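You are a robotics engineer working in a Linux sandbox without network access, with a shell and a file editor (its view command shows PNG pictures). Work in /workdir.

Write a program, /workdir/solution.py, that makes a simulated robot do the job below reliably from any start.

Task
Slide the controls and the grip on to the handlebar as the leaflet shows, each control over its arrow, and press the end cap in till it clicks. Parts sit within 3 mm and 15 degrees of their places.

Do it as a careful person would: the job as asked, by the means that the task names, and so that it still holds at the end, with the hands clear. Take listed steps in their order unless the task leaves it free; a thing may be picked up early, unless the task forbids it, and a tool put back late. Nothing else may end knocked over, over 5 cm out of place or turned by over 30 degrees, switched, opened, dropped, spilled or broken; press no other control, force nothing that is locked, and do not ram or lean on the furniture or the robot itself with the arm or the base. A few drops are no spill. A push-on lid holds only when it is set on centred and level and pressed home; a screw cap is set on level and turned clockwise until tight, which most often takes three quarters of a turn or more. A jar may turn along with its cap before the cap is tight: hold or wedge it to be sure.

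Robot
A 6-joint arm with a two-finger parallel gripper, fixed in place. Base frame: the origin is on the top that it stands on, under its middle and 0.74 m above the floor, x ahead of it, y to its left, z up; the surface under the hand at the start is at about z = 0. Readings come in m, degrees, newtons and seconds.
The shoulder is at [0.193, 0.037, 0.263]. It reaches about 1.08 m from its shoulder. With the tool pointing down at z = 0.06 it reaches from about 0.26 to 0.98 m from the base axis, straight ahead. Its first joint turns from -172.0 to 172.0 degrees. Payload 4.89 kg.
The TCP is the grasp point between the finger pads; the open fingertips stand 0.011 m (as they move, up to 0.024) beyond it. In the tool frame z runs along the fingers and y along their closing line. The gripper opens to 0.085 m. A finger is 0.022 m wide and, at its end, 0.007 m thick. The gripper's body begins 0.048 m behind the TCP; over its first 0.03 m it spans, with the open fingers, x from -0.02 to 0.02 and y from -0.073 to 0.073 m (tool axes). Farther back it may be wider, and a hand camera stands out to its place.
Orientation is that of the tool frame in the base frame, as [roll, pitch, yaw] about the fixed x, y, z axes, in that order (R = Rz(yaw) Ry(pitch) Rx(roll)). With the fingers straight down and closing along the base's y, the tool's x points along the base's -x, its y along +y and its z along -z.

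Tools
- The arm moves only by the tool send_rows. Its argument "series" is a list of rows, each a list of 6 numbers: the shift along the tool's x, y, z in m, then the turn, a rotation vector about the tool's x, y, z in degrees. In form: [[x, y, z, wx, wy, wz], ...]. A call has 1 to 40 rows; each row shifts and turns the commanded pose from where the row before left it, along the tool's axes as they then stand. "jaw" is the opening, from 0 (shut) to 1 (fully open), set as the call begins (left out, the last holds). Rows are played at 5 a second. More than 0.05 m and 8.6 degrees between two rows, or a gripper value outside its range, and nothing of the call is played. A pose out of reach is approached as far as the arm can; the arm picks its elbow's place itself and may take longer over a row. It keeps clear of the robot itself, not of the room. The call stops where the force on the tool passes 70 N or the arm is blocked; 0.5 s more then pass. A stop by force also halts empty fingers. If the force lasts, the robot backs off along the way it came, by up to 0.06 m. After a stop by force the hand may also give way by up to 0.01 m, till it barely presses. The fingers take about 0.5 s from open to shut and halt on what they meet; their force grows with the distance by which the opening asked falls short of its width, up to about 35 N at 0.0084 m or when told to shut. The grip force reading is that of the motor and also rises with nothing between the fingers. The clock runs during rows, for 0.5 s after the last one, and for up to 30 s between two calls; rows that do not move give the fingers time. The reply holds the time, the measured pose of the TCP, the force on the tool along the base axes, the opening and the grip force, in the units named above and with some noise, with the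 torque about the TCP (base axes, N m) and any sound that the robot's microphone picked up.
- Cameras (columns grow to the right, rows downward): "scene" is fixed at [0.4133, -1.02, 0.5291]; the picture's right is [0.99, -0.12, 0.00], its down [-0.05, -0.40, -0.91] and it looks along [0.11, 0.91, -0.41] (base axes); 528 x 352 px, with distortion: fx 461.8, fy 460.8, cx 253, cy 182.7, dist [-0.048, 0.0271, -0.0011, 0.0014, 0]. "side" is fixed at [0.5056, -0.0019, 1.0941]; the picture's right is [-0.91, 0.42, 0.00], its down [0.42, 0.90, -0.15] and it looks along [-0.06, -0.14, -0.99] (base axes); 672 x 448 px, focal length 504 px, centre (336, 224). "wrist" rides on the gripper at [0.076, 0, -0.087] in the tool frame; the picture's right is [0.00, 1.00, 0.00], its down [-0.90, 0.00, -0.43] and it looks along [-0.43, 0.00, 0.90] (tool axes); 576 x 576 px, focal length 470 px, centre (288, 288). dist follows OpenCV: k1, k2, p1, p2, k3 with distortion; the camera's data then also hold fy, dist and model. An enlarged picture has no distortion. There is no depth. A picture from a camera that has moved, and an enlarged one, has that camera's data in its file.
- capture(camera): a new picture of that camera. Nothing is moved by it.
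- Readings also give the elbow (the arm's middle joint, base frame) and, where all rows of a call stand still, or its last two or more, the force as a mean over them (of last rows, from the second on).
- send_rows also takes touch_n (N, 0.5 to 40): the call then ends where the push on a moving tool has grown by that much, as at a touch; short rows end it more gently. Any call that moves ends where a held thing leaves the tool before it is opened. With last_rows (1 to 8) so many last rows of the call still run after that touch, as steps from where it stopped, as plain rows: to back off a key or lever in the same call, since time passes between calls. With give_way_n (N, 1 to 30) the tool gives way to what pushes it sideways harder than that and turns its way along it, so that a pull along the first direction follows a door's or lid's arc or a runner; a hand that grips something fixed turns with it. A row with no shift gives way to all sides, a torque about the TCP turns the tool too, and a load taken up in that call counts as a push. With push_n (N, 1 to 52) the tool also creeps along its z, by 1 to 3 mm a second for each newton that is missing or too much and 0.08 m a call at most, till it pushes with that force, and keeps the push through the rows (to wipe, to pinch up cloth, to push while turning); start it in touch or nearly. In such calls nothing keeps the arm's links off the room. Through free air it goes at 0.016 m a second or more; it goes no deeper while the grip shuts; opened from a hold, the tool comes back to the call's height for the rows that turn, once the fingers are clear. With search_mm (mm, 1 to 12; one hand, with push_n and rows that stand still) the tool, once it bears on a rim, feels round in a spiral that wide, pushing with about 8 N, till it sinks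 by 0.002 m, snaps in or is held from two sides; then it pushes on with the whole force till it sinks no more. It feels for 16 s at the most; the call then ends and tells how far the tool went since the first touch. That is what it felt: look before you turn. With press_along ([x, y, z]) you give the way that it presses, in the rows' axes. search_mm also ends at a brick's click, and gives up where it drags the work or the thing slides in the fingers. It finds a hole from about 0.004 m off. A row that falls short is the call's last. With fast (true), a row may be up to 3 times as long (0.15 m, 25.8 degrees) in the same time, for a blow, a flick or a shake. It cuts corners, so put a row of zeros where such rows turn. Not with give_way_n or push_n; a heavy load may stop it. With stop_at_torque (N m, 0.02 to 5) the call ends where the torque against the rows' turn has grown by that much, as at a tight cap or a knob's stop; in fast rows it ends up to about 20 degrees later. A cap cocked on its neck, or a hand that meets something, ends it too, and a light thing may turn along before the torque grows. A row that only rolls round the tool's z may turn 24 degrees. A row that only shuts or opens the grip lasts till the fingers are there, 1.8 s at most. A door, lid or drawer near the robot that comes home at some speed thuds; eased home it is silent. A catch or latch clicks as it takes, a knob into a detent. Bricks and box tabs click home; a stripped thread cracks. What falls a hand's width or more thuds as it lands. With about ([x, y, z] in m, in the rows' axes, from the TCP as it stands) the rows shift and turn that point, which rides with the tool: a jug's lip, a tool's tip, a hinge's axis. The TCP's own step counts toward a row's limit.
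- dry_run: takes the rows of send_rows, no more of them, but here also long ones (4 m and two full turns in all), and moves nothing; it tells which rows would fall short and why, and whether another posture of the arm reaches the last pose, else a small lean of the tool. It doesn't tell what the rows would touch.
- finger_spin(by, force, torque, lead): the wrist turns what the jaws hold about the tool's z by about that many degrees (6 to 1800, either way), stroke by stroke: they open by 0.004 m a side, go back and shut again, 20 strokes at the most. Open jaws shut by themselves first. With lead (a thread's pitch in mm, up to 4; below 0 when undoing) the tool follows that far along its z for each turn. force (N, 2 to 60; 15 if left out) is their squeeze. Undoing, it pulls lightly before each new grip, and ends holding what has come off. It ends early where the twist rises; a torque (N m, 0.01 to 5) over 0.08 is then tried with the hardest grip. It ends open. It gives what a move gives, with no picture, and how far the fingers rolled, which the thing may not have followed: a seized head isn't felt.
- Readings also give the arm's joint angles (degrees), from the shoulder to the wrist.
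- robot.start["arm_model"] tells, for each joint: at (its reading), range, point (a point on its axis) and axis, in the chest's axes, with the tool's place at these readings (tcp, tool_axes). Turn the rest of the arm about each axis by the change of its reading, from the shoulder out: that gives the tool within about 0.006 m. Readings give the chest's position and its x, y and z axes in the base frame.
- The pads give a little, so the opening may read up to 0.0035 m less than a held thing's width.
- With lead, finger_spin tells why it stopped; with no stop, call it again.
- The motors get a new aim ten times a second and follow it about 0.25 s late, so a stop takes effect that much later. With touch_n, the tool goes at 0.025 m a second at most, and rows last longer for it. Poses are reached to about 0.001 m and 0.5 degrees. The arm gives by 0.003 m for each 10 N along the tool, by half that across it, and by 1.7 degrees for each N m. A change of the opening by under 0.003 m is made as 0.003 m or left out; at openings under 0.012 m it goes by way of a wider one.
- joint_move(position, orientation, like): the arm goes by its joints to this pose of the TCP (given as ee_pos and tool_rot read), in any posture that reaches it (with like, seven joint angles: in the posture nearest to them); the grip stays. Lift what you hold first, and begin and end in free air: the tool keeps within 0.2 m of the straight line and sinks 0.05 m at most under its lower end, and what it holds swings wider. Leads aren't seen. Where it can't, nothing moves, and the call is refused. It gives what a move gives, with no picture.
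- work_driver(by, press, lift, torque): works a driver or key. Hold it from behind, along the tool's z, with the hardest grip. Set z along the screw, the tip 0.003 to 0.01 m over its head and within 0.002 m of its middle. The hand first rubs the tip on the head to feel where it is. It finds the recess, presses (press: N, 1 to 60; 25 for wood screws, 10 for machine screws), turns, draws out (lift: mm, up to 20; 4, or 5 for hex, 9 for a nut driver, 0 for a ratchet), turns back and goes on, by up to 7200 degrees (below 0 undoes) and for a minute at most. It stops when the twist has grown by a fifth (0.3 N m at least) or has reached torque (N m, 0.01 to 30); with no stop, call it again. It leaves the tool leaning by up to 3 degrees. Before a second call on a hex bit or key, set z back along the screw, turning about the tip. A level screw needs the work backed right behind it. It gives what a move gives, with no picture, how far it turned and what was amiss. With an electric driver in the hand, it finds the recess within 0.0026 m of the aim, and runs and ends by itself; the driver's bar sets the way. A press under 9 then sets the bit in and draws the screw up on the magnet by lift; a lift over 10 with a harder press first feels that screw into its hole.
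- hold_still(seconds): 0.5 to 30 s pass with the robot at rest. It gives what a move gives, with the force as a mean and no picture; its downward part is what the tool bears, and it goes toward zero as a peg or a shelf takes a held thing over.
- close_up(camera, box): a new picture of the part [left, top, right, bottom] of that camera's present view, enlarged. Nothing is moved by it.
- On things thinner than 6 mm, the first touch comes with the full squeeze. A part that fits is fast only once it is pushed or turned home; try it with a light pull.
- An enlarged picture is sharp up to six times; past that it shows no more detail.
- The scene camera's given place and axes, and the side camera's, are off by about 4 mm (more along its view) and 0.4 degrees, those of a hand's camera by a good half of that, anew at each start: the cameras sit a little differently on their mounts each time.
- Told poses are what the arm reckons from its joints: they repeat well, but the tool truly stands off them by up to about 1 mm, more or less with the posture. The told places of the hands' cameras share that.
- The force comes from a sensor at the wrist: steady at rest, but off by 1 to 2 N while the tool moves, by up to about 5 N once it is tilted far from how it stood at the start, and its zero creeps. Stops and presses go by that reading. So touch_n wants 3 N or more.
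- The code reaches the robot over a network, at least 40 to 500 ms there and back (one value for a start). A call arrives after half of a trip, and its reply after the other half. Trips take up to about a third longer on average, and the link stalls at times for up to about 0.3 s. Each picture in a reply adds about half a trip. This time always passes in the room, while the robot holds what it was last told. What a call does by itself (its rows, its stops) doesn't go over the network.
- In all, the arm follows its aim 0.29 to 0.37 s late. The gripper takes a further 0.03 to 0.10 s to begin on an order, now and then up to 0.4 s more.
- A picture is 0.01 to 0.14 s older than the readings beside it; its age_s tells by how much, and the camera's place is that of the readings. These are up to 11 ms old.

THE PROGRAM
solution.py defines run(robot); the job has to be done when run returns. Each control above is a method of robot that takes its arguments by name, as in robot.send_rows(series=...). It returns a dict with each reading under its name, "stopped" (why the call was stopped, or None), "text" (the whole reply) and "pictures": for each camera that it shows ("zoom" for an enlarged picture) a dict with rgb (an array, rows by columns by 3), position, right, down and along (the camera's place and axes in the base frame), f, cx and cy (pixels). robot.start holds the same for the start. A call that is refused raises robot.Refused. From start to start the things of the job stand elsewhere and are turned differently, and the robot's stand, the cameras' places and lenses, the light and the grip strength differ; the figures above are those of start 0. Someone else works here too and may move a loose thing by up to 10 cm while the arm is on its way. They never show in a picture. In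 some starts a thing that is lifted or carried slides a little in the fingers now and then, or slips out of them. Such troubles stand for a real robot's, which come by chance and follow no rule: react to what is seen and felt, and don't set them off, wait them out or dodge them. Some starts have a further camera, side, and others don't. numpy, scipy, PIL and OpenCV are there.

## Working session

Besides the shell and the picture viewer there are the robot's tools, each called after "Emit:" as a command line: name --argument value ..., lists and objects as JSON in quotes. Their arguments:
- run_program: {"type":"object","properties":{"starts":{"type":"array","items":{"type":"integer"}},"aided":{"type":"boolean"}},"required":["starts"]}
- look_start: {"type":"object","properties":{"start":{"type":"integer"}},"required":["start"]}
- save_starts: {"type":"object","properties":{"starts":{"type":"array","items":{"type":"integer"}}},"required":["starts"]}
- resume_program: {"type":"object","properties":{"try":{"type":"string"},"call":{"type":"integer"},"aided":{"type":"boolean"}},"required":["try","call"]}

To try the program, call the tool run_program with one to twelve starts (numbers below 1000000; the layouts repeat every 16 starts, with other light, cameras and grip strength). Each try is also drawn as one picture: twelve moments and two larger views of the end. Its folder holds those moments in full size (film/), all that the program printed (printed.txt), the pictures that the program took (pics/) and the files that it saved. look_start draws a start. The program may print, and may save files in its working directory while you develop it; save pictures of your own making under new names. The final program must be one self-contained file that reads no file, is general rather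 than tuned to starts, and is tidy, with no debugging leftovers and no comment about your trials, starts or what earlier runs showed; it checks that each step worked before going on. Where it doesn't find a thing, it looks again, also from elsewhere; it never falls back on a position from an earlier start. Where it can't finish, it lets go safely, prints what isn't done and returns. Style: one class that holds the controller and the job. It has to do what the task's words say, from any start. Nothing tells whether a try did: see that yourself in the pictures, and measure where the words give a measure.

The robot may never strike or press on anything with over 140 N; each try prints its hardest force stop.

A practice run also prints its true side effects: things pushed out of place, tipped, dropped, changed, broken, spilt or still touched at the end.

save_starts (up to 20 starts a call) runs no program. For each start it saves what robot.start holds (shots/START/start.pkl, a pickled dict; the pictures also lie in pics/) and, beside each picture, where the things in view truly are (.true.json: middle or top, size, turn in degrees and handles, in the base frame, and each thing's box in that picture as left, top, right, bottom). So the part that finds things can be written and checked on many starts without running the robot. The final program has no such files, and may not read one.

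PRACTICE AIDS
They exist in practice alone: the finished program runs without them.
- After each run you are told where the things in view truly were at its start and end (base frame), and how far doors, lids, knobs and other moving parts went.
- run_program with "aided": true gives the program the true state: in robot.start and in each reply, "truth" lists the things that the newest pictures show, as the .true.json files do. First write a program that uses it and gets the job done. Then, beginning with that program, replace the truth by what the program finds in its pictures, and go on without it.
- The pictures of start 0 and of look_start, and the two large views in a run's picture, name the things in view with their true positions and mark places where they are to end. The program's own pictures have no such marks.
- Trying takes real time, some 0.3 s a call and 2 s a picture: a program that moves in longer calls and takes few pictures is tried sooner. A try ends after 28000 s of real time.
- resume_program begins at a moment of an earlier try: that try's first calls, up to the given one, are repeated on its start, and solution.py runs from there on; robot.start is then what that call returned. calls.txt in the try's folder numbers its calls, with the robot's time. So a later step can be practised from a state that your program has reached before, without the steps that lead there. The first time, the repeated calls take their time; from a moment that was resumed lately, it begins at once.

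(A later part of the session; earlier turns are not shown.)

```bash
cd /workdir; cat src/d_job.py
```

```text
# -------------------------------------------------------------------------------------- job

ORDER = ("display", "bell", "lever", "throttle", "collar", "grip", "cap")
# Each part's place on the bar: the height of its lower end, and the arrow that it points along.
SEATS = {"display": (49, 270), "bell": (69, 180), "lever": (83, 90), "throttle": (103, 0),
         "collar": (125, 0), "grip": (135, 0), "cap": (212, 0)}
RING_HEIGHTS = {"display": 20, "bell": 14, "lever": 20, "throttle": 22, "collar": 10, "grip": 90, "cap": 24}
STILL = [0.0] * 6
SURE = 0.6
HEADROOM = 0.15
# Openings asked for on the rubber grip: one that flattens it for a firm hold, one that leaves it round.
FIRM, EASED = 0.021, 0.030


class HandlebarFitter:
    """Finds the kit with the cameras and fits its parts one by one.

    A step that doesn't work out raises RuntimeError; the part is then put down and looked for anew.
    """

    def __init__(self, robot):
        self.robot = robot
        self.read(robot.start)
        self.asked = self.tool
        camera = robot.start["pictures"]["wrist"]
        self.lens = inv(self.tool) @ make_view(camera).pose
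        self.focal, self.pixels = camera["f"], camera["rgb"].shape[0]
        self.lens_fix, self.skew = np.eye(4), np.eye(4)
        self.white = None
        self.jaw = OPEN
        self.kit = self.stand = None
        self.loose, self.fitted, self.merits = {}, {}, {}
        self.held = None
        self.survey_count = 0
        self.last_held_at = []
        self.stand_in_doubt = False
        self.clicked, self.presses = False, 0
        self.tries = collections.Counter()
        self.troubles = (RuntimeError, ValueError, cv2.error, robot.Refused)

    # ---- moving

    def read(self, reply):
        self.reply = reply
        self.tool = frame(reply["ee_pos"], Rotation.from_euler("xyz", reply["tool_rot"], degrees=True).as_matrix())
        self.joints = np.array(reply["joint angles"])[[0, 1, 3, 4, 5, 6]]

    def send(self, rows, **options):
        """Play rows, keeping track of the pose asked for; gives why they were stopped, if they were."""
        for first in range(0, len(rows), 40):
            series = [[float(v) for v in row] for row in rows[first:first + 40]]
            self.read(self.robot.send_rows(series=series, **options))
            heard = str(self.reply.get("heard"))
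            self.clicked |= "cap" in self.fitted and ("click" in heard or "snap" in heard)
            if self.reply["stopped"] or "push_n" in options:
                self.asked = self.tool
                return self.reply["stopped"]
            self.asked = functools.reduce(np.matmul, map(twist, series), self.asked)
        return None

    def follow(self, poses, **options):
        return self.send([step_between(a, b) for a, b in zip([self.asked, *poses], poses)], **options)

    def slide(self, goal, stride=0.02, **options):
        """Go straight to a pose; gives why the move was stopped, if it was."""
        change = step_between(self.asked, goal)
        count = int(max(norm(change[:3]) / stride, norm(change[3:]) / 6)) + 1
        return self.follow([self.asked @ twist(change * (k + 1) / count) for k in range(count)], **options)

    def feel(self):
        """The force on the tool at rest."""
        self.send([STILL] * 3)
        return np.array(self.reply.get("mean force", self.reply["contact_force"]))

    def set_jaw(self, opening):
        self.jaw = min(opening, OPEN)
        self.send([STILL] * 4, jaw=self.jaw / OPEN)

    def travel(self, goal):
        """Go to a pose by a way that keeps clear of everything known."""
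        way = self.route(self.joints, joints_for(goal))
        if way is None:
            raise RuntimeError("there is no free way for the arm")
        rows, last = [], self.asked
        for start, end in zip(way, way[1:]):
            for count in itertools.count(1):
                poses = [arm_at(joints)[0] for joints in np.linspace(start, end, count + 1)[1:]]
                steps = np.array([step_between(a, b) for a, b in zip([last] + poses, poses)])
                if norm(steps[:, :3], axis=1).max() < 0.045 and norm(steps[:, 3:], axis=1).max() < 8.4:
                    break
            rows += [*steps, STILL]
            last = poses[-1]
        stopped = self.send(rows)
        left = step_between(self.asked, self.tool)
        self.asked = self.asked @ twist(left * (1 if norm(left[:3]) > 0.002 else 0.3))
        if stopped or norm(step_between(self.tool, goal)[:3]) > 0.006:
            raise RuntimeError(f"the arm didn't arrive ({stopped})")

    def back_off(self):
        """Draw the hand straight away from whatever it stands close to."""
        things, load = self.things(), self.load()
        opening = self.held.width if self.held else self.jaw

        def gaps(shift):
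            return [self.clearance(joints_for(frame(k * shift) @ self.tool), opening, things, load)
                    for k in (0, 0.05, 0.12, 0.25, 0.5, 0.75, 1)]

        if gaps(0 * UP)[0] < 0.018:
            ways = [UP, -self.tool[:3, 2]] + [hand_axes(azimuth, lean)[:3, 0]
                                              for azimuth in range(0, 360, 45) for lean in (0, 45)]
            shifts = [length * way for way in ways for length in (0.07, 0.12)]
            shift = max(shifts, key=lambda shift: sum(gaps(shift)) + 5 * min(gaps(shift)[1:]) + 0.02 * shift[2])
            self.slide(frame(shift) @ self.tool, 0.005, touch_n=8)

    # ---- keeping clear

    def things(self, without=None, close=None, room=0.0):
        """Points on the bar and the parts, with the room to leave round each.

        The part named by without is left out, or else taken at the pose close, with that room.
        """
        sets = [(apply(self.stand, BAR.skin), 0)]
        sets += [(apply(pose, SHAPES[n].skin), 0) for n, pose in self.fitted.items() if n != without]
        sets += [(apply(pose, SHAPES[n].skin), 0.004) for n, pose in self.loose.items() if n != without]
        if close is not None:
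            sets.append((apply(close, SHAPES[without].skin), room))
        points = np.concatenate([skin for skin, _ in sets])
        return SimpleNamespace(points=points, tree=cKDTree(points),
                               room=np.concatenate([np.full(len(skin), room) for skin, room in sets]))

    def floor(self, points, spread=0.0):
        """The height of the table, the board or the stand's plate under the points."""
        level = np.zeros(np.shape(points)[:-1])
        for pose, box in ((self.kit, BENCH[1]), (self.stand, PLATE[0])):
            local = apply(inv(pose), points)[..., :2]
            level = np.where(np.all((local > box[:2, 0] - spread) & (local < box[:2, 1] + spread), axis=-1),
                             box[2, 1], level)
        return level

    def room_gaps(self, points):
        return np.min([box_gaps(apply(inv(pose), points), boxes) for pose, boxes in (
            (self.kit, BENCH), (self.stand, PLATE), (self.kit @ LEAFLET_POSE, LEAFLET), (np.eye(4), PEDESTAL))], axis=0)

    def clearance(self, joints, opening, things, load=None):
        """The least gap between the arm, the hand or its load and anything else."""
        if joints is None:
            return -1.0
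        tool, balls = arm_at(joints)
        hand = hand_at(round(opening, 3))
        local = apply(inv(tool), things.points)
        near = np.all((local > (-0.08, -0.1, -0.15)) & (local < (0.125, 0.1, 0.05)), axis=1)
        gaps = [0.025, self.room_gaps(apply(tool, hand.points)).min(),
                np.min(self.room_gaps(balls[:, :3]) - balls[:, 3]),
                np.min(things.tree.query(balls[:, :3], distance_upper_bound=0.1)[0] - balls[:, 3]),
                np.min(box_gaps(local[near], hand.boxes) - things.room[near], initial=1),
                np.min(box_gaps(apply(inv(tool), balls[:13, :3]), hand.boxes) - balls[:13, 3])]
        if load is not None:
            carried = apply(tool, load)
            gaps += [self.room_gaps(carried).min(), things.tree.query(carried, distance_upper_bound=0.03)[0].min()]
        return min(gaps)

    def free_line(self, start, end, opening, things, margin=1.2 * MM, load=None):
        """Whether the hand can go straight from one pose to another."""
        change = step_between(start, end)
        return all(self.clearance(joints_for(start @ twist(change * k)), opening, things, load) > margin
                   for k in np.linspace(0, 1, int(norm(change[:3]) / 0.012) + 2))

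    def load(self):
        return apply(self.held.pose, SHAPES[self.held.name].skin[::6]) if self.held else None

    def route(self, start, goal):
        """Joint angles to pass through.  Where it can, the way keeps above anything that stands on the bench."""
        if goal is None:
            return None
        things, load = self.things(), self.load()
        opening = self.held.width if self.held else self.jaw
        points = np.concatenate([hand_at(round(opening, 3)).tips] + [load] * (load is not None))

        def gap(joints):
            inside = np.all((joints > JOINT_RANGE[:, 0] - 3) & (joints < JOINT_RANGE[:, 1] + 3))
            return self.clearance(joints if inside else None, opening, things, load)

        def lowest(joints):
            tool = arm_at(joints)[0]
            return tool[:2, 3], apply(tool, points)[:, 2].min()

        ends = [(joints, gap(joints) - MM, *lowest(joints)) for joints in (start, goal)]

        def samples(a, b):
            return np.linspace(a, b, int(np.max(np.abs(np.subtract(b, a)) * (1, 1, 1, 0.4, 0.4, 0.2)) / 1.2) + 2)

        @functools.lru_cache(maxsize=None)
        def high(a, b):
            return all(height > min(HEADROOM, *(low - 0.008 + 2 * max(0, norm(place - spot) - 0.025)
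                                                for _, _, spot, low in ends))
                       for place, height in map(lowest, samples(a, b)))

        @functools.lru_cache(maxsize=None)
        def free(a, b, margin):
            return all(gap(joints) > min(margin, *(least + 0.001 * np.abs(joints - end).max() for end, least, _, _ in ends))
                       for joints in samples(a, b)[::-1])

        lifts = [np.array([0, -a, b, b - a, 0, 0]) for a, b in (
            (0, 0), (3, -4), (8, 0), (6, -9), (16, 0), (10, -14), (26, 0), (20, -25), (36, 0), (30, 25), (45, 10))]
        ways = [[start, start + a, goal + b, goal] for a, b in itertools.product(lifts, repeat=2)]
        ways.sort(key=lambda way: np.abs(np.diff(way, axis=0) * (1, 1, 1, 0.6, 0.6, 0.6)).max(axis=1).sum())
        middle = (start + goal) / 2
        chance = np.random.default_rng(0)
        ways += [[start, start + lifts[k % 5], middle + chance.normal((0, -25, 0, -25, 0, 0), (15, 15, 20, 25, 20, 40)),
                  goal + lifts[k // 5 % 5], goal] for k in range(50)]
        ways = [[tuple(joints) for k, joints in enumerate(way) if k == 0 or np.any(joints != way[k - 1])] for way in ways]
        for (keep_high, margin), way in itertools.product(((True, 0.018), (True, 0.009), (False, 0.012)), ways):
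            legs = list(zip(way, way[1:]))
            if (not keep_high or all(high(*leg) for leg in legs)) and all(free(*leg, margin) for leg in legs):
                return way
        return None

    # ---- looking

    def aim(self, point, distance, azimuth, slant):
        """The tool's pose that looks at a point from this azimuth, slant degrees off the vertical."""
        camera = hand_axes(azimuth, CAMERA_SLANT - slant) @ self.lens
        camera[:3, 3] = point - distance * camera[:3, 2]
        return camera @ inv(self.lens)

    def look_from(self, point, distance, slant, avoid=(), prefer=None, without=None):
        """Bring the camera to a free place with a free view of the point; gives the azimuth taken."""
        things, others = self.things(), self.things(without)
        options = []
        for azimuth, (further, steeper) in itertools.product(range(0, 360, 15), ((0, 0), (0.05, 0.15), (0.12, 0.4))):
            tool = self.aim(point, distance + further, azimuth, slant * (1 - steeper))
            joints = joints_for(tool)
            if joints is None:
                continue
            sight = np.linspace(point, (tool @ self.lens)[:3, 3], 24)[4:]
            cost = np.abs((joints - self.joints) * (1, 1, 1, 0.6, 0.6, 0.5)).max() + 900 * further
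            cost += 8000 * max(0, 0.03 - others.tree.query(sight)[0].min()) + 200 * (self.room_gaps(sight).min() < 0.005)
            cost += sum(3 * max(0, 85 - abs((azimuth - used + 180) % 360 - 180)) for used in avoid)
            if prefer is not None:
                cost += 3 * abs((azimuth - prefer + 180) % 360 - 180)
            options.append((cost, azimuth, tool, joints))
        for _, azimuth, tool, joints in sorted(options, key=lambda option: option[0]):
            if self.clearance(joints, OPEN, things) > 0.02 and self.route(self.joints, joints):
                self.travel(tool)
                if self.jaw < OPEN and not self.held:
                    self.set_jaw(OPEN)
                return azimuth
        raise RuntimeError("the camera can't get a view")

    def picture(self, point=None, size=None):
        """A view by the hand's camera, enlarged to this size round a point if one is given."""
        if point is None:
            picture, distance = self.robot.capture(camera="wrist")["pictures"]["wrist"], self.tool[2, 3] + 0.1
        else:
            local = apply(inv(self.tool @ self.lens), point)
            distance = local[2]
            half = int(np.clip(self.focal * size / distance / 2, self.pixels / 12, self.pixels / 2))
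            u, v = np.clip(self.pixels / 2 + self.focal * local[:2] / distance, half, self.pixels - half).astype(int)
            box = [int(edge) for edge in (u - half, v - half, u + half, v + half)]
            picture = self.robot.close_up(camera="wrist", box=box)["pictures"]["zoom"]
        view = make_view(picture, self.white, distance)
        view.pose = self.skew @ view.pose @ self.lens_fix
        view.tool = view.pose @ inv(self.lens)
        fingers = hand_at(round(float(self.reply["opening"]), 3)).shape
        view.fingers = view.hidden = grown(draw(fingers, view.tool, view)[0], 0.004 * view.f)
        return view

    def mask(self, view, *without):
        """Mark what the fingers, the stand and all parts but these cover in a view."""
        view.hidden = view.fingers.copy()
        others = [(SHAPES[n], pose) for n, pose in {**self.loose, **self.fitted}.items() if n not in without]
        for shape, pose in [(BAR, self.stand)] + [(LABEL, self.stand)] * bool(without) + others:
            if apply(inv(view.pose) @ pose, shape.corners)[:, 2].min() > 0.01:
                view.hidden |= grown(draw(shape, pose, view)[0], 0.006 * view.f)
        return view

    def mask_stack(self, view, name):
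        """For a part on the bar, mark what stands in front of it and the colours of what lies behind it."""
        top = SEATS[name][0] + RING_HEIGHTS[name]
        above = solid(lathe([(11.1, min(top + 8, 225)), (11.1, 226)], GREY), spacing=200)
        view.hidden = view.fingers | grown(draw(above, self.stand, view)[0] * (name != "cap"), 2)
        view.behind = draw(LABEL, self.stand, view)[0]
        for other, pose in {**self.loose, **self.fitted}.items():
            if other != name and apply(inv(view.pose) @ pose, SHAPES[other].corners)[:, 2].min() > 0.01:
                canvas = draw(SHAPES[other], pose, view)[0]
                in_front = (canvas == GREY) | (canvas > 0) & (other in self.fitted and SEATS[other][0] >= top)
                view.hidden |= grown(in_front, 0.004 * view.f)
                view.behind = np.where(canvas > 0, canvas, view.behind)
        view.behind = cv2.dilate(view.behind * (view.behind != GREY), np.ones((7, 7), np.uint8))
        return view

    # ---- finding the stand

    def glimpses(self):
        """Views in which the stand may show, the cheapest first."""
        for picture in self.robot.start["pictures"].values():
            yield make_view(picture, distance=1.0)
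        for camera, picture in self.robot.start["pictures"].items():
            if camera != "wrist":
                height, width = picture["rgb"].shape[:2]
                white = np.percentile(picture["rgb"].reshape(-1, 3), 80, axis=0)
                tiles = sorted(itertools.product((-1.5, -0.5, 0.5, 1.5), repeat=2), key=norm)
                for x, y in [(0, 0)] + tiles:
                    box = [int(size * (0.5 + 0.21 * at + 0.17 * side))
                           for side in (-1, 1) for size, at in ((width, x), (height, y))]
                    yield make_view(self.robot.close_up(camera=camera, box=box)["pictures"]["zoom"], white, 1.0)
        outward = self.tool[:3, 3] * (1, 1, 0) / norm(self.tool[:2, 3])
        self.slide(raised(self.tool, 0.5 - self.tool[2, 3]), 0.03)
        for azimuth in range(-150, 151, 50):
            self.slide(frame(0.42 * outward + 0.5 * UP) @ hand_axes(heading(outward) + 160 + azimuth, 0), 0.03)
            yield self.picture()

    def split_lens(self, views, tools):
        """The told places of camera and tool differ by the mount and by a fixed shift; take the shift out."""
        axes = np.concatenate([np.c_[tool[:3, :3], np.eye(3)] for tool in tools] + [0.15 * np.eye(6)[3:]])
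        gaps = np.concatenate([(view.pose - tool)[:3, 3] for view, tool in zip(views, tools)] + [np.zeros(3)])
        mount, shift = np.linalg.lstsq(axes, gaps, rcond=None)[0].reshape(2, 3)
        self.lens[:3, 3], self.skew = mount, frame(-shift)
        for view in views:
            view.pose = self.skew @ view.pose

    def find_stand(self):
        for view in self.glimpses():
            merit, self.stand = find_label(view)
            try:
                if merit > 0.6:
                    return self.measure_stand()
            except self.troubles as error:
                print(f"stand: {error}")
        self.kit = None
        raise RuntimeError("the stand isn't to be seen")

    def measure_stand(self):
        """Fit the stand's label from several sides; that also trues the hand's camera."""
        self.kit, self.skew = self.stand, np.eye(4)
        self.look_from(apply(self.stand, (0.05, 0.05, LABEL_TOP)), 0.5, 0)
        view = self.picture()
        merit, stand = find_label(view)
        if merit < 0.55:
            raise RuntimeError("it isn't where it seemed to be")
        self.kit = self.stand = refine(LABEL, stand, [self.mask(view)], (5, 5, 0.1, 0.1, 0.1, 5), (8, 5, 3, 2))[0]
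        blank = apply(self.stand, [(x, y, LABEL_TOP) for x in (-0.05, 0.05) for y in (-0.05, 0.05)])
        self.white = np.median(sample(view.raw, project(view, blank)[0]), axis=0)
        label, views, tools, used = apply(self.stand, LABEL_TOP * UP), [], [], []
        for slant in (8, 35, 35, 8):
            used.append(self.look_from(label, 0.33, slant, used))
            views.append(self.mask(self.picture(label, 0.22)))
            tools.append(self.tool)
        self.split_lens(views, tools)
        stand, share, lens_fix = refine(LABEL, self.stand, views, (5, 5, 0.2, 0.03, 0.03, 5), lens=True)
        if share < 0.5:
            raise RuntimeError("its label can't be made out")
        self.lens, self.lens_fix = self.lens @ lens_fix, lens_fix
        self.shift_stand(stand)
        self.kit = self.stand

    def shift_stand(self, pose):
        """Take the stand, with what is on it, to be at this pose."""
        moved = frame(pose[:3, 3] * (1, 1, 0)) @ turn(z=heading(pose[:3, 0])) @ inv(self.stand)
        self.stand = moved @ self.stand
        self.fitted = {name: moved @ pose for name, pose in self.fitted.items()}

    def check_stand(self):
        """Look whether the stand has been pushed aside."""
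        label, views, used = apply(self.stand, LABEL_TOP * UP), [], []
        for _ in range(3):
            used.append(self.look_from(label, 0.48, 25, used))
            views.append(self.picture(label, 0.42))
        fits = [refine(LABEL, start, views, (5, 5, 0.1, 0.03, 0.03, 5), (8, 5, 3, 2, 1))[:2]
                for start in [self.stand] + [find_label(view)[1] for view in views]]
        stand, share = max(fits, key=lambda fit: fit[1])
        if share > 0.4 and (share > fits[0][1] + 0.05 or norm(step_between(self.stand, stand) * (1e3, 1e3, 0, 0, 0, 1)) > 2.5):
            self.shift_stand(stand)
        self.stand_in_doubt = False
```

```bash
cd /workdir; sed -n 1,340p src/e_job.py
```

```text
    # ---- finding the parts

    def forget(self, name):
        self.loose.pop(name, None)
        self.merits.pop(name, None)

    def spot_parts(self, view):
        """Bring what is known of the loose parts in line with an overview, the best matches first."""
        names = [name for name in ORDER if name not in self.fitted]
        self.mask(view, *names)
        for name, pose in list(self.loose.items()):
            in_sight, right = showing(SHAPES[name], pose, view)
            if in_sight > 0.75 and right < 0.35:
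                self.forget(name)
            elif right > 0.35 and self.merits[name] > SURE:
                names.remove(name)
        self.mask(view, *names, None)
        matches = []
        for name in names:
            for place in blobs(view, MARK[name]):
                if self.room_gaps(place[None] * (1, 1, 0) + 0.04 * UP)[0] > 0.005:
                    merit, pose = find_part(name, view, place, self.floor(place), RESTS[name][:1])[0]
                    matches.append((merit, name, pose, place))
        self.claim(view, names, [match[:3] for match in matches], SURE)
        matches = [match[:3] for match in matches] + [
            (merit - 0.04, name, pose) for _, name, _, place in matches
            if name in names and not sample(view.hidden, project(view, place[None])[0])[0]
            for merit, pose in find_part(name, view, place, self.floor(place), RESTS[name][1:])[:1]]
        self.claim(view, names, matches, 0.4)

    def claim(self, view, names, matches, enough):
        """Give each of the names its best match that no better one overlaps, and strike it off."""
        for merit, name, pose in sorted(matches, key=lambda match: -match[0]):
            canvas = draw(SHAPES[name], pose, view)[0]
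            if merit > enough and name in names and np.mean(view.hidden[(canvas > 0) & (canvas != GREY)]) < 0.4:
                names.remove(name)
                view.hidden |= grown(canvas * (canvas != GREY), 0.004 * view.f)
                middle = apply(pose, SHAPES[name].middle)
                rivals = [n for n, other in self.loose.items()
                          if n == name or norm(apply(other, SHAPES[n].middle) - middle) < 0.025]
                if all(merit > self.merits[n] for n in rivals):
                    for rival in rivals:
                        self.forget(rival)
                    self.loose[name], self.merits[name] = pose, merit

    def survey(self, first=()):
        """Look over the bench, from one place after another, until all the loose parts are known for sure."""
        places = [(-0.17, 0, 0), (0.2, -0.03, 0), (0, -0.2, 10), (0.05, 0.1, 20), (-0.3, -0.1, 15), (0.35, 0.05, 20),
                  (0.3, -0.25, 10)]
        self.survey_count += 1
        for point, slant in [(point, 5) for point in first] + [(apply(self.kit, (x, y, 0.02)), s) for x, y, s in places]:
            if all(name in self.fitted or self.merits.get(name, 0) > SURE for name in ORDER):
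                return
            try:
                self.look_from(point, 0.48, slant + 8 * (self.survey_count % 3 - 1))
            except RuntimeError:
                continue
            self.spot_parts(self.picture())

    def locate(self, name):
        """Measure where and how a loose part lies, from above and from two sides; gives whether it was found."""
        shape = SHAPES[name]
        if name not in self.loose:
            self.survey(self.last_held_at)
        if name not in self.loose:
            return False
        point, size = apply(self.loose[name], shape.middle), 2 * shape.radius + 0.065
        self.look_from(point, 0.3, 10, without=name)
        self.spot_parts(self.picture())
        if len(self.loose) + len(self.fitted) < len(ORDER):
            self.survey([point])
        if name not in self.loose:
            return False
        if norm(apply(self.loose[name], shape.middle) - point) > 0.02 or not self.in_view(point):
            point = apply(self.loose[name], shape.middle)
            self.look_from(point, 0.3, 10, without=name)
        views = [self.mask(self.picture(point, size), name)]
        matches = find_part(name, views[0], point, self.floor(point), RESTS[name])
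        if matches[0][0] < 0.4:
            self.forget(name)
            raise RuntimeError("it isn't where it was")
        point, used = apply(matches[0][1], shape.middle), []
        for _ in range(2):
            used.append(self.look_from(point, 0.28, 44, used, without=name))
            views.append(self.mask(self.picture(point, size), name))
        pose, share = self.best_fit(name, views, matches)
        if share < 0.5 - 0.04 * min(3, self.tries[name, "outline"]):
            self.tries[name, "outline"] += 1
            self.forget(name)
            raise RuntimeError("its outline doesn't fit")
        self.loose[name], self.merits[name] = pose, max(share, SURE + 0.01)
        return True

    def in_view(self, point):
        local = apply(inv(self.tool @ self.lens), point)
        return local[2] < 0.43 and angle(local, UP) < 10

    def best_fit(self, name, views, matches):
        """Refine the ways of lying that all views agree with best, level and askew, and keep the best fit."""
        shape, starts, fits = SHAPES[name], [], []
        ranked = sorted(((merit + sum(best_near(shape, pose, view, 10)[0] for view in views[1:]), pose)
                         for merit, pose in matches if merit > matches[0][0] - 0.3), key=lambda match: -match[0])
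        for merit, pose in ranked:
            apart = [angle(pose[:3, 2], other[:3, 2]) if name in ROUND else norm(step_between(pose, other)[3:])
                     for other in starts]
            if merit > ranked[0][0] - 0.35 and len(starts) < 5 and min(apart, default=180) > 28:
                starts.append(pose)
        for tip in [(0, 0)] + [20 * turn(z=a)[:2, 0] for a in range(0, 360, 90)]:
            for pose in starts:
                pivot = frame(apply(pose, shape.middle), self.kit[:3, :3])
                pose, share, _ = refine(shape, pivot @ turn(*tip) @ inv(pivot) @ pose, views,
                                        (15, 15, 12, 20, 20, 20), (9, 6, 4, 2.5, 1.5, 1, 0.7))
                skin = apply(pose, shape.skin)
                afloat = abs(np.min(skin[:, 2] - self.floor(skin, -2 * MM)))
                fits.append((pose, share - 25 * max(0, afloat - 2 * MM) - 0.03 * (pose[2, 2] < 0.85)))
            if max(share for _, share in fits) > 0.85:
                break
        pose, share = max(fits, key=lambda fit: fit[1])
        if angle(pose[:3, 2], UP) < 7:
            middle = apply(pose, shape.middle)
            level = resting(shape, UP, heading(pose[:3, 0]), middle, self.floor(middle))
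            level, level_share, _ = refine(shape, level, views, (3, 3, 0.7, 0.01, 0.01, 5), (2.5, 1.5, 1, 0.7))
            if level_share > share - 0.07:
                return level, level_share
        return pose, share

    def check_hold(self):
        """Make sure that the part is still in the fingers and measure how it sits there."""
        if not self.holding():
            raise RuntimeError("it isn't in the fingers as it should be")
        held, shape = self.held, SHAPES[self.held.name]
        view = self.picture(apply(self.tool @ held.pose, shape.middle), 2 * shape.radius + 0.025)
        if held.name in RIMS and angle((inv(held.pose) @ self.lens)[:3, 3], UP) < 60:
            pose, share = fit_rims(RIMS[held.name], view.tool @ held.pose, view)
            share -= 0.15
        else:
            pose, share = fit_held(held.name, view.tool @ held.pose, view, self.reply["opening"])
        if share < 0.45:
            raise RuntimeError("its outline in the fingers doesn't fit")
        if held.name in ROUND:
            pose = pose @ turn(z=heading((inv(pose) @ view.tool)[:3, 1]) - 90 * np.sign(held.pose[1, 1]))
        held.pose = inv(view.tool) @ pose

    # ---- planning

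    def seat(self, name):
        height, azimuth = SEATS[name]
        return self.stand @ frame(height * MM * UP) @ turn(z=azimuth)

    def covered(self, name):
        """Whether a later part is on the bar above this one."""
        return any(other in self.fitted for other in ORDER[ORDER.index(name) + 1:])

    def way_out(self, tool, opening, things):
        """A pose to which the open hand can draw straight back, or None."""
        back = -tool[:3, 2]
        for length, way in itertools.product((0.06, 0.1), (back, UP, back * (1, 1, 0.3))):
            clear = frame(length * way / norm(way)) @ tool
            if self.clearance(joints_for(clear), opening, things) > 0.008 and self.free_line(tool, clear, opening, things):
                return clear
        return None

    def plan_mount(self, name, hold, width, margin=1.2 * MM, yaws=None):
        """How to take a part, held thus, down the bar, and how far above its seat to let it go."""
        things, opening, best = self.things(name), width + 0.008, None
        for yaw in yaws or range(0, 360, 30 if name in ROUND else 360):
            seat = self.seat(name) @ turn(z=yaw)
            tool = seat @ inv(hold)
            over = raised(tool, BAR_TOP + 0.02 - seat[2, 3])
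            joints = joints_for(over)
            if tool[2, 0] < -0.35 or tool[2, 2] > -0.25 or joints is None or joints_for(tool) is None:
                continue
            cost = 0.02 * angle(tool[:3, 2], -UP) + 0.15 * max(0, abs(joints[4] - 90) - 45) \
                + 0.1 * max(0, abs(joints[5]) - 130) + 0.1 * max(0, 45 - joints[2]) + 0.002 * abs(joints[5])
            if best and cost > best.cost:
                continue
            cost += 0.3 * max(0, 18 - self.clearance(joints, opening, things) / MM)
            drop = next((drop for drop in np.arange(0, 0.02 + 0.012 * (margin < 0.002), 0.002)
                         if self.clearance(joints_for(raised(tool, drop)), opening, things) > min(margin + MM, 2.2 * MM)), None)
            if drop is None or not self.free_line(raised(tool, drop + 0.008), over, opening, things, margin):
                continue
            gap = self.clearance(joints_for(raised(tool, drop + 0.008)), opening, things)
            cost += 0.35 * drop / MM + 0.8 * max(0, 7 - gap / MM)
            if best is None or cost < best.cost:
                if self.way_off(name, raised(tool, drop), hold, opening) is not None:
                    best = SimpleNamespace(cost=cost, yaw=yaw, seat=seat, tool=tool, over=over, drop=drop, opening=opening)
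        return best

    def way_off(self, name, tool, hold, opening):
        """A pose to which the open hand can draw back from a part on the bar, or None."""
        things = self.things(name, tool @ hold, -2.5 * MM)
        away, over = self.way_out(tool, opening, things), raised(tool, max(0.03, BAR_TOP + 0.03 - (tool @ hold)[2, 3]))
        return over if away is None and self.free_line(tool, over, opening, things) else away

    def plan_turn(self, name, pose):
        """How to grip a part on the bar and turn it to its arrow, or part of the way there."""
        error = 0 if name in ROUND else heading((inv(pose) @ self.seat(name))[:3, 0])
        others, lift = self.things(name), 0 if self.covered(name) else 1.5 * MM
        ranked = sorted(grasps(name), key=lambda grasp: off_axis(grasp[0]) - min(bearing(*grasp), 20))
        for share, (where, grasp) in itertools.product((1, 0.6, 0.3), ranked):
            for twin in [twin for twin in twins(name, pose) if twin[2, 2] > 0]:
                tool, opening = twin @ grasp, where.width + 0.008
                if tool[2, 0] < -0.2 or tool[2, 2] > -0.25 or bearing(where, grasp) < 5:
                    continue
                way = [raised(twin, lift) @ turn(z=yaw) @ grasp
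                       for yaw in np.linspace(0, share * error, int(abs(share * error) / 4) + 2)]
                if all(self.clearance(joints_for(at), opening, others) > 1.5 * MM for at in [tool] + way[::-1]):
                    near = self.way_off(name, tool, inv(grasp), opening)
                    if near is not None and self.way_off(name, way[-1], inv(grasp), opening) is not None:
                        end = way[-1]
                        while (end @ inv(grasp))[2, 3] > SEATS[name][0] * MM + MM and share == 1 \
                                and self.clearance(joints_for(raised(end, -MM)), opening, others) > 2 * MM:
                            end = raised(end, -MM)
                        return SimpleNamespace(tool=tool, near=near, way=way, end=end, hold=inv(grasp),
                                               width=where.width, opening=opening)
        raise RuntimeError("the hand can't get at it on the bar")

    def picks(self, name, pose, costs):
        """The free ways to pick up a part that lies at this pose, best first.

        costs maps the numbers of the grasps that will do to what they cost later on.
        """
        shape, queue = SHAPES[name], []
        for twin, (number, cost) in itertools.product(twins(name, pose), costs.items()):
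            where, grasp = grasps(name)[number]
            tool = twin @ grasp
            if tool[2, 2] < -0.4:
                cost += 0.01 * angle(tool[:3, 2], -UP) + 3 * self.tries[name, number]
                queue += [(cost + tight - min(bearing(where, grasp), 20), len(queue) + k, None,
                           SimpleNamespace(cost=cost + tight, part=twin, tool=tool, where=where, width=where.width,
                                           number=number, opening=min(where.width + slack, OPEN), slack=slack))
                          for k, (slack, tight) in enumerate(((0.016, 0), (0.009, 0.5), (0.0055, 3)))]
        others, things = self.things(name), self.things(name, pose)
        heapq.heapify(queue)
        while queue:
            _, number, lifted, pick = heapq.heappop(queue)
            if not lifted:
                full = bearing(pick.where, inv(pick.part) @ pick.tool)
                tips = apply(pick.tool, np.concatenate([hand_at(round(w, 3)).tips for w in (pick.width, pick.opening)]))
                pick.tool = raised(pick.tool, max(0, np.max(self.floor(tips, pick.slack / 4) + 0.002 - tips[:, 2])))
                length = bearing(pick.where, inv(pick.part) @ pick.tool)
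                if length > min(5.5, 0.6 * full):
                    pick.cost -= min(length, 20)
                    heapq.heappush(queue, (pick.cost, number, True, pick))
                continue
            joints = joints_for(pick.tool)
            if min(self.clearance(joints, pick.width, others), self.clearance(joints, pick.opening, things)) > 1.2 * MM:
                pick.near, pick.hold = self.way_out(pick.tool, pick.opening, things), inv(pick.tool) @ pick.part
                core = apply(pick.hold, 0.8 * shape.skin[::6] + 0.2 * shape.middle)
                for pick.lifted in (raised(pick.tool, 0.05), pick.near) if pick.near is not None else ():
                    if self.free_line(raised(pick.tool, 0.003), pick.lifted, pick.width, others, load=core):
                        yield pick
                        break

    def free_places(self, name, near):
        """Level places with room round them, within easy reach, the nearest first."""
        things = self.things(name)
        grid = apply(self.kit, [(x, y, 0) for x in np.arange(-0.33, 0.42, 0.03) for y in np.arange(-0.31, 0.1, 0.03)])
        span = SHAPES[name].radius + 0.012
        grid[:, 2] = self.floor(grid)
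        room = cKDTree(things.points[:, :2]).query(grid[:, :2])[0] - span
        good = (self.floor(grid, span) == self.floor(grid, -span)) & (grid[:, 2] < 0.015) & (room > 0.03) \
            & (self.room_gaps(grid + 0.15 * UP) > 0.12)
        cost = norm(grid - near, axis=1) + 4 * np.maximum(0, 0.1 - room) \
            + 3 * np.maximum(0, np.abs(norm(grid - SHOULDER * (1, 1, 0), axis=1) - 0.56) - 0.08)
        places = []
        for place in grid[good][np.argsort(cost[good])]:
            if all(norm(place - other) > 0.1 for other in places):
                places.append(place)
        return places[:4]

    def plan_put(self, name, hold, width, targets):
        """How to set a part, held thus, down at the first of these poses that the hand can manage."""
        things = self.things(name)
        for target, drop in itertools.product(targets, (0, 0.003)):
            tool = raised(target, drop) @ inv(hold)
            if tool[2, 2] < -0.35 and self.clearance(joints_for(tool), width + 0.01, things) > 1.2 * MM \
                    and self.free_line(tool, raised(tool, 0.05), width, things, MM):
                away = self.way_out(raised(tool, MM), width + 0.01, self.things(name, target, -2.5 * MM))
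                if away is not None:
                    return SimpleNamespace(target=target, tool=tool, away=away, opening=width + 0.01)
        return None

    def moves(self, name, pose, targets):
        """The picks from which the part, lying at this pose, can be set down at one of the targets."""
        costs = {}
        for number, (where, grasp) in enumerate(grasps(name) if targets else []):
            tool = targets[0] @ grasp
            lowest = apply(tool, hand_at(round(where.width + 0.01, 3)).points)[:, 2].min()
            if tool[2, 2] < -0.35 and lowest > apply(targets[0], SHAPES[name].corners)[:, 2].min() - 0.003:
                costs[number] = off_axis(where)
        for pick in itertools.islice(self.picks(name, pose, costs), 60):
            if self.plan_put(name, pick.hold, pick.width, targets):
                yield pick

    def plan_detour(self, name, costs, places, upright):
        """For a part that can't be stood up at once: a pick, and ways to lay it down from which that can be done."""
        pose, stages, fallback = self.loose[name], [upright], None
        present = min(RESTS[name], key=lambda up: angle(up, twins(name, pose)[0][2, :3]))
        nearer = [up for up in RESTS[name] + [TIPPING] if 0 < angle(up, UP) < angle(present, UP) - 25]

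        def onward(target):
            ways = [self.picks(name, target, costs)] + [self.moves(name, target, stage) for stage in stages]
            return any(itertools.chain(*ways))

        for up in nearer + [present]:
            targets = [resting(SHAPES[name], up, yaw, place, place[2]) for place in places for yaw in range(0, 360, 30)]
            untried = list(targets)
            for pick in itertools.islice(self.moves(name, pose, targets), 6):
                fallback = fallback or (pick, targets)
                while put := self.plan_put(name, pick.hold, pick.width, untried):
                    if up == TIPPING or onward(put.target):
                        return pick, [put.target] + targets
                    untried = [target for target in untried if target is not put.target]
            stages.append(targets)
        if fallback is None:
            raise RuntimeError("the hand can't get at it")
        return fallback

    def plan(self, name):
        """Choose a pick, and the poses to set the part down at if it can't go to the bar from that pick."""
        pose, shape = self.loose[name], SHAPES[name]
        mounts = {number: self.plan_mount(name, inv(grasp), where.width, 5.5 * MM)
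                  for number, (where, grasp) in enumerate(grasps(name))
                  if fit_for_bar(name, where, grasp)}
        costs = {number: mount.cost + off_axis(grasps(name)[number][0]) for number, mount in mounts.items() if mount}
        if not costs:
            raise RuntimeError("the hand can't take it down the bar")
        ideal = min(cost - min(bearing(*grasps(name)[number]), 20) for number, cost in costs.items())
        direct = next(self.picks(name, pose, costs), None)
        if direct and direct.cost < ideal + 8:
            return direct, None
        places = self.free_places(name, pose[:3, 3])
        upright = []
        for place, yaw in itertools.product(places, range(0, 360, 360 if name in ROUND else 20)):
            target = resting(shape, UP, yaw, place, place[2])
            then = next(self.picks(name, target, costs), None)
            if then and (direct is None or then.cost < direct.cost - 5):
                upright += [(then.cost + 0.01 * len(upright), twin) for twin in twins(name, target) if twin[2, 2] > 0]
```

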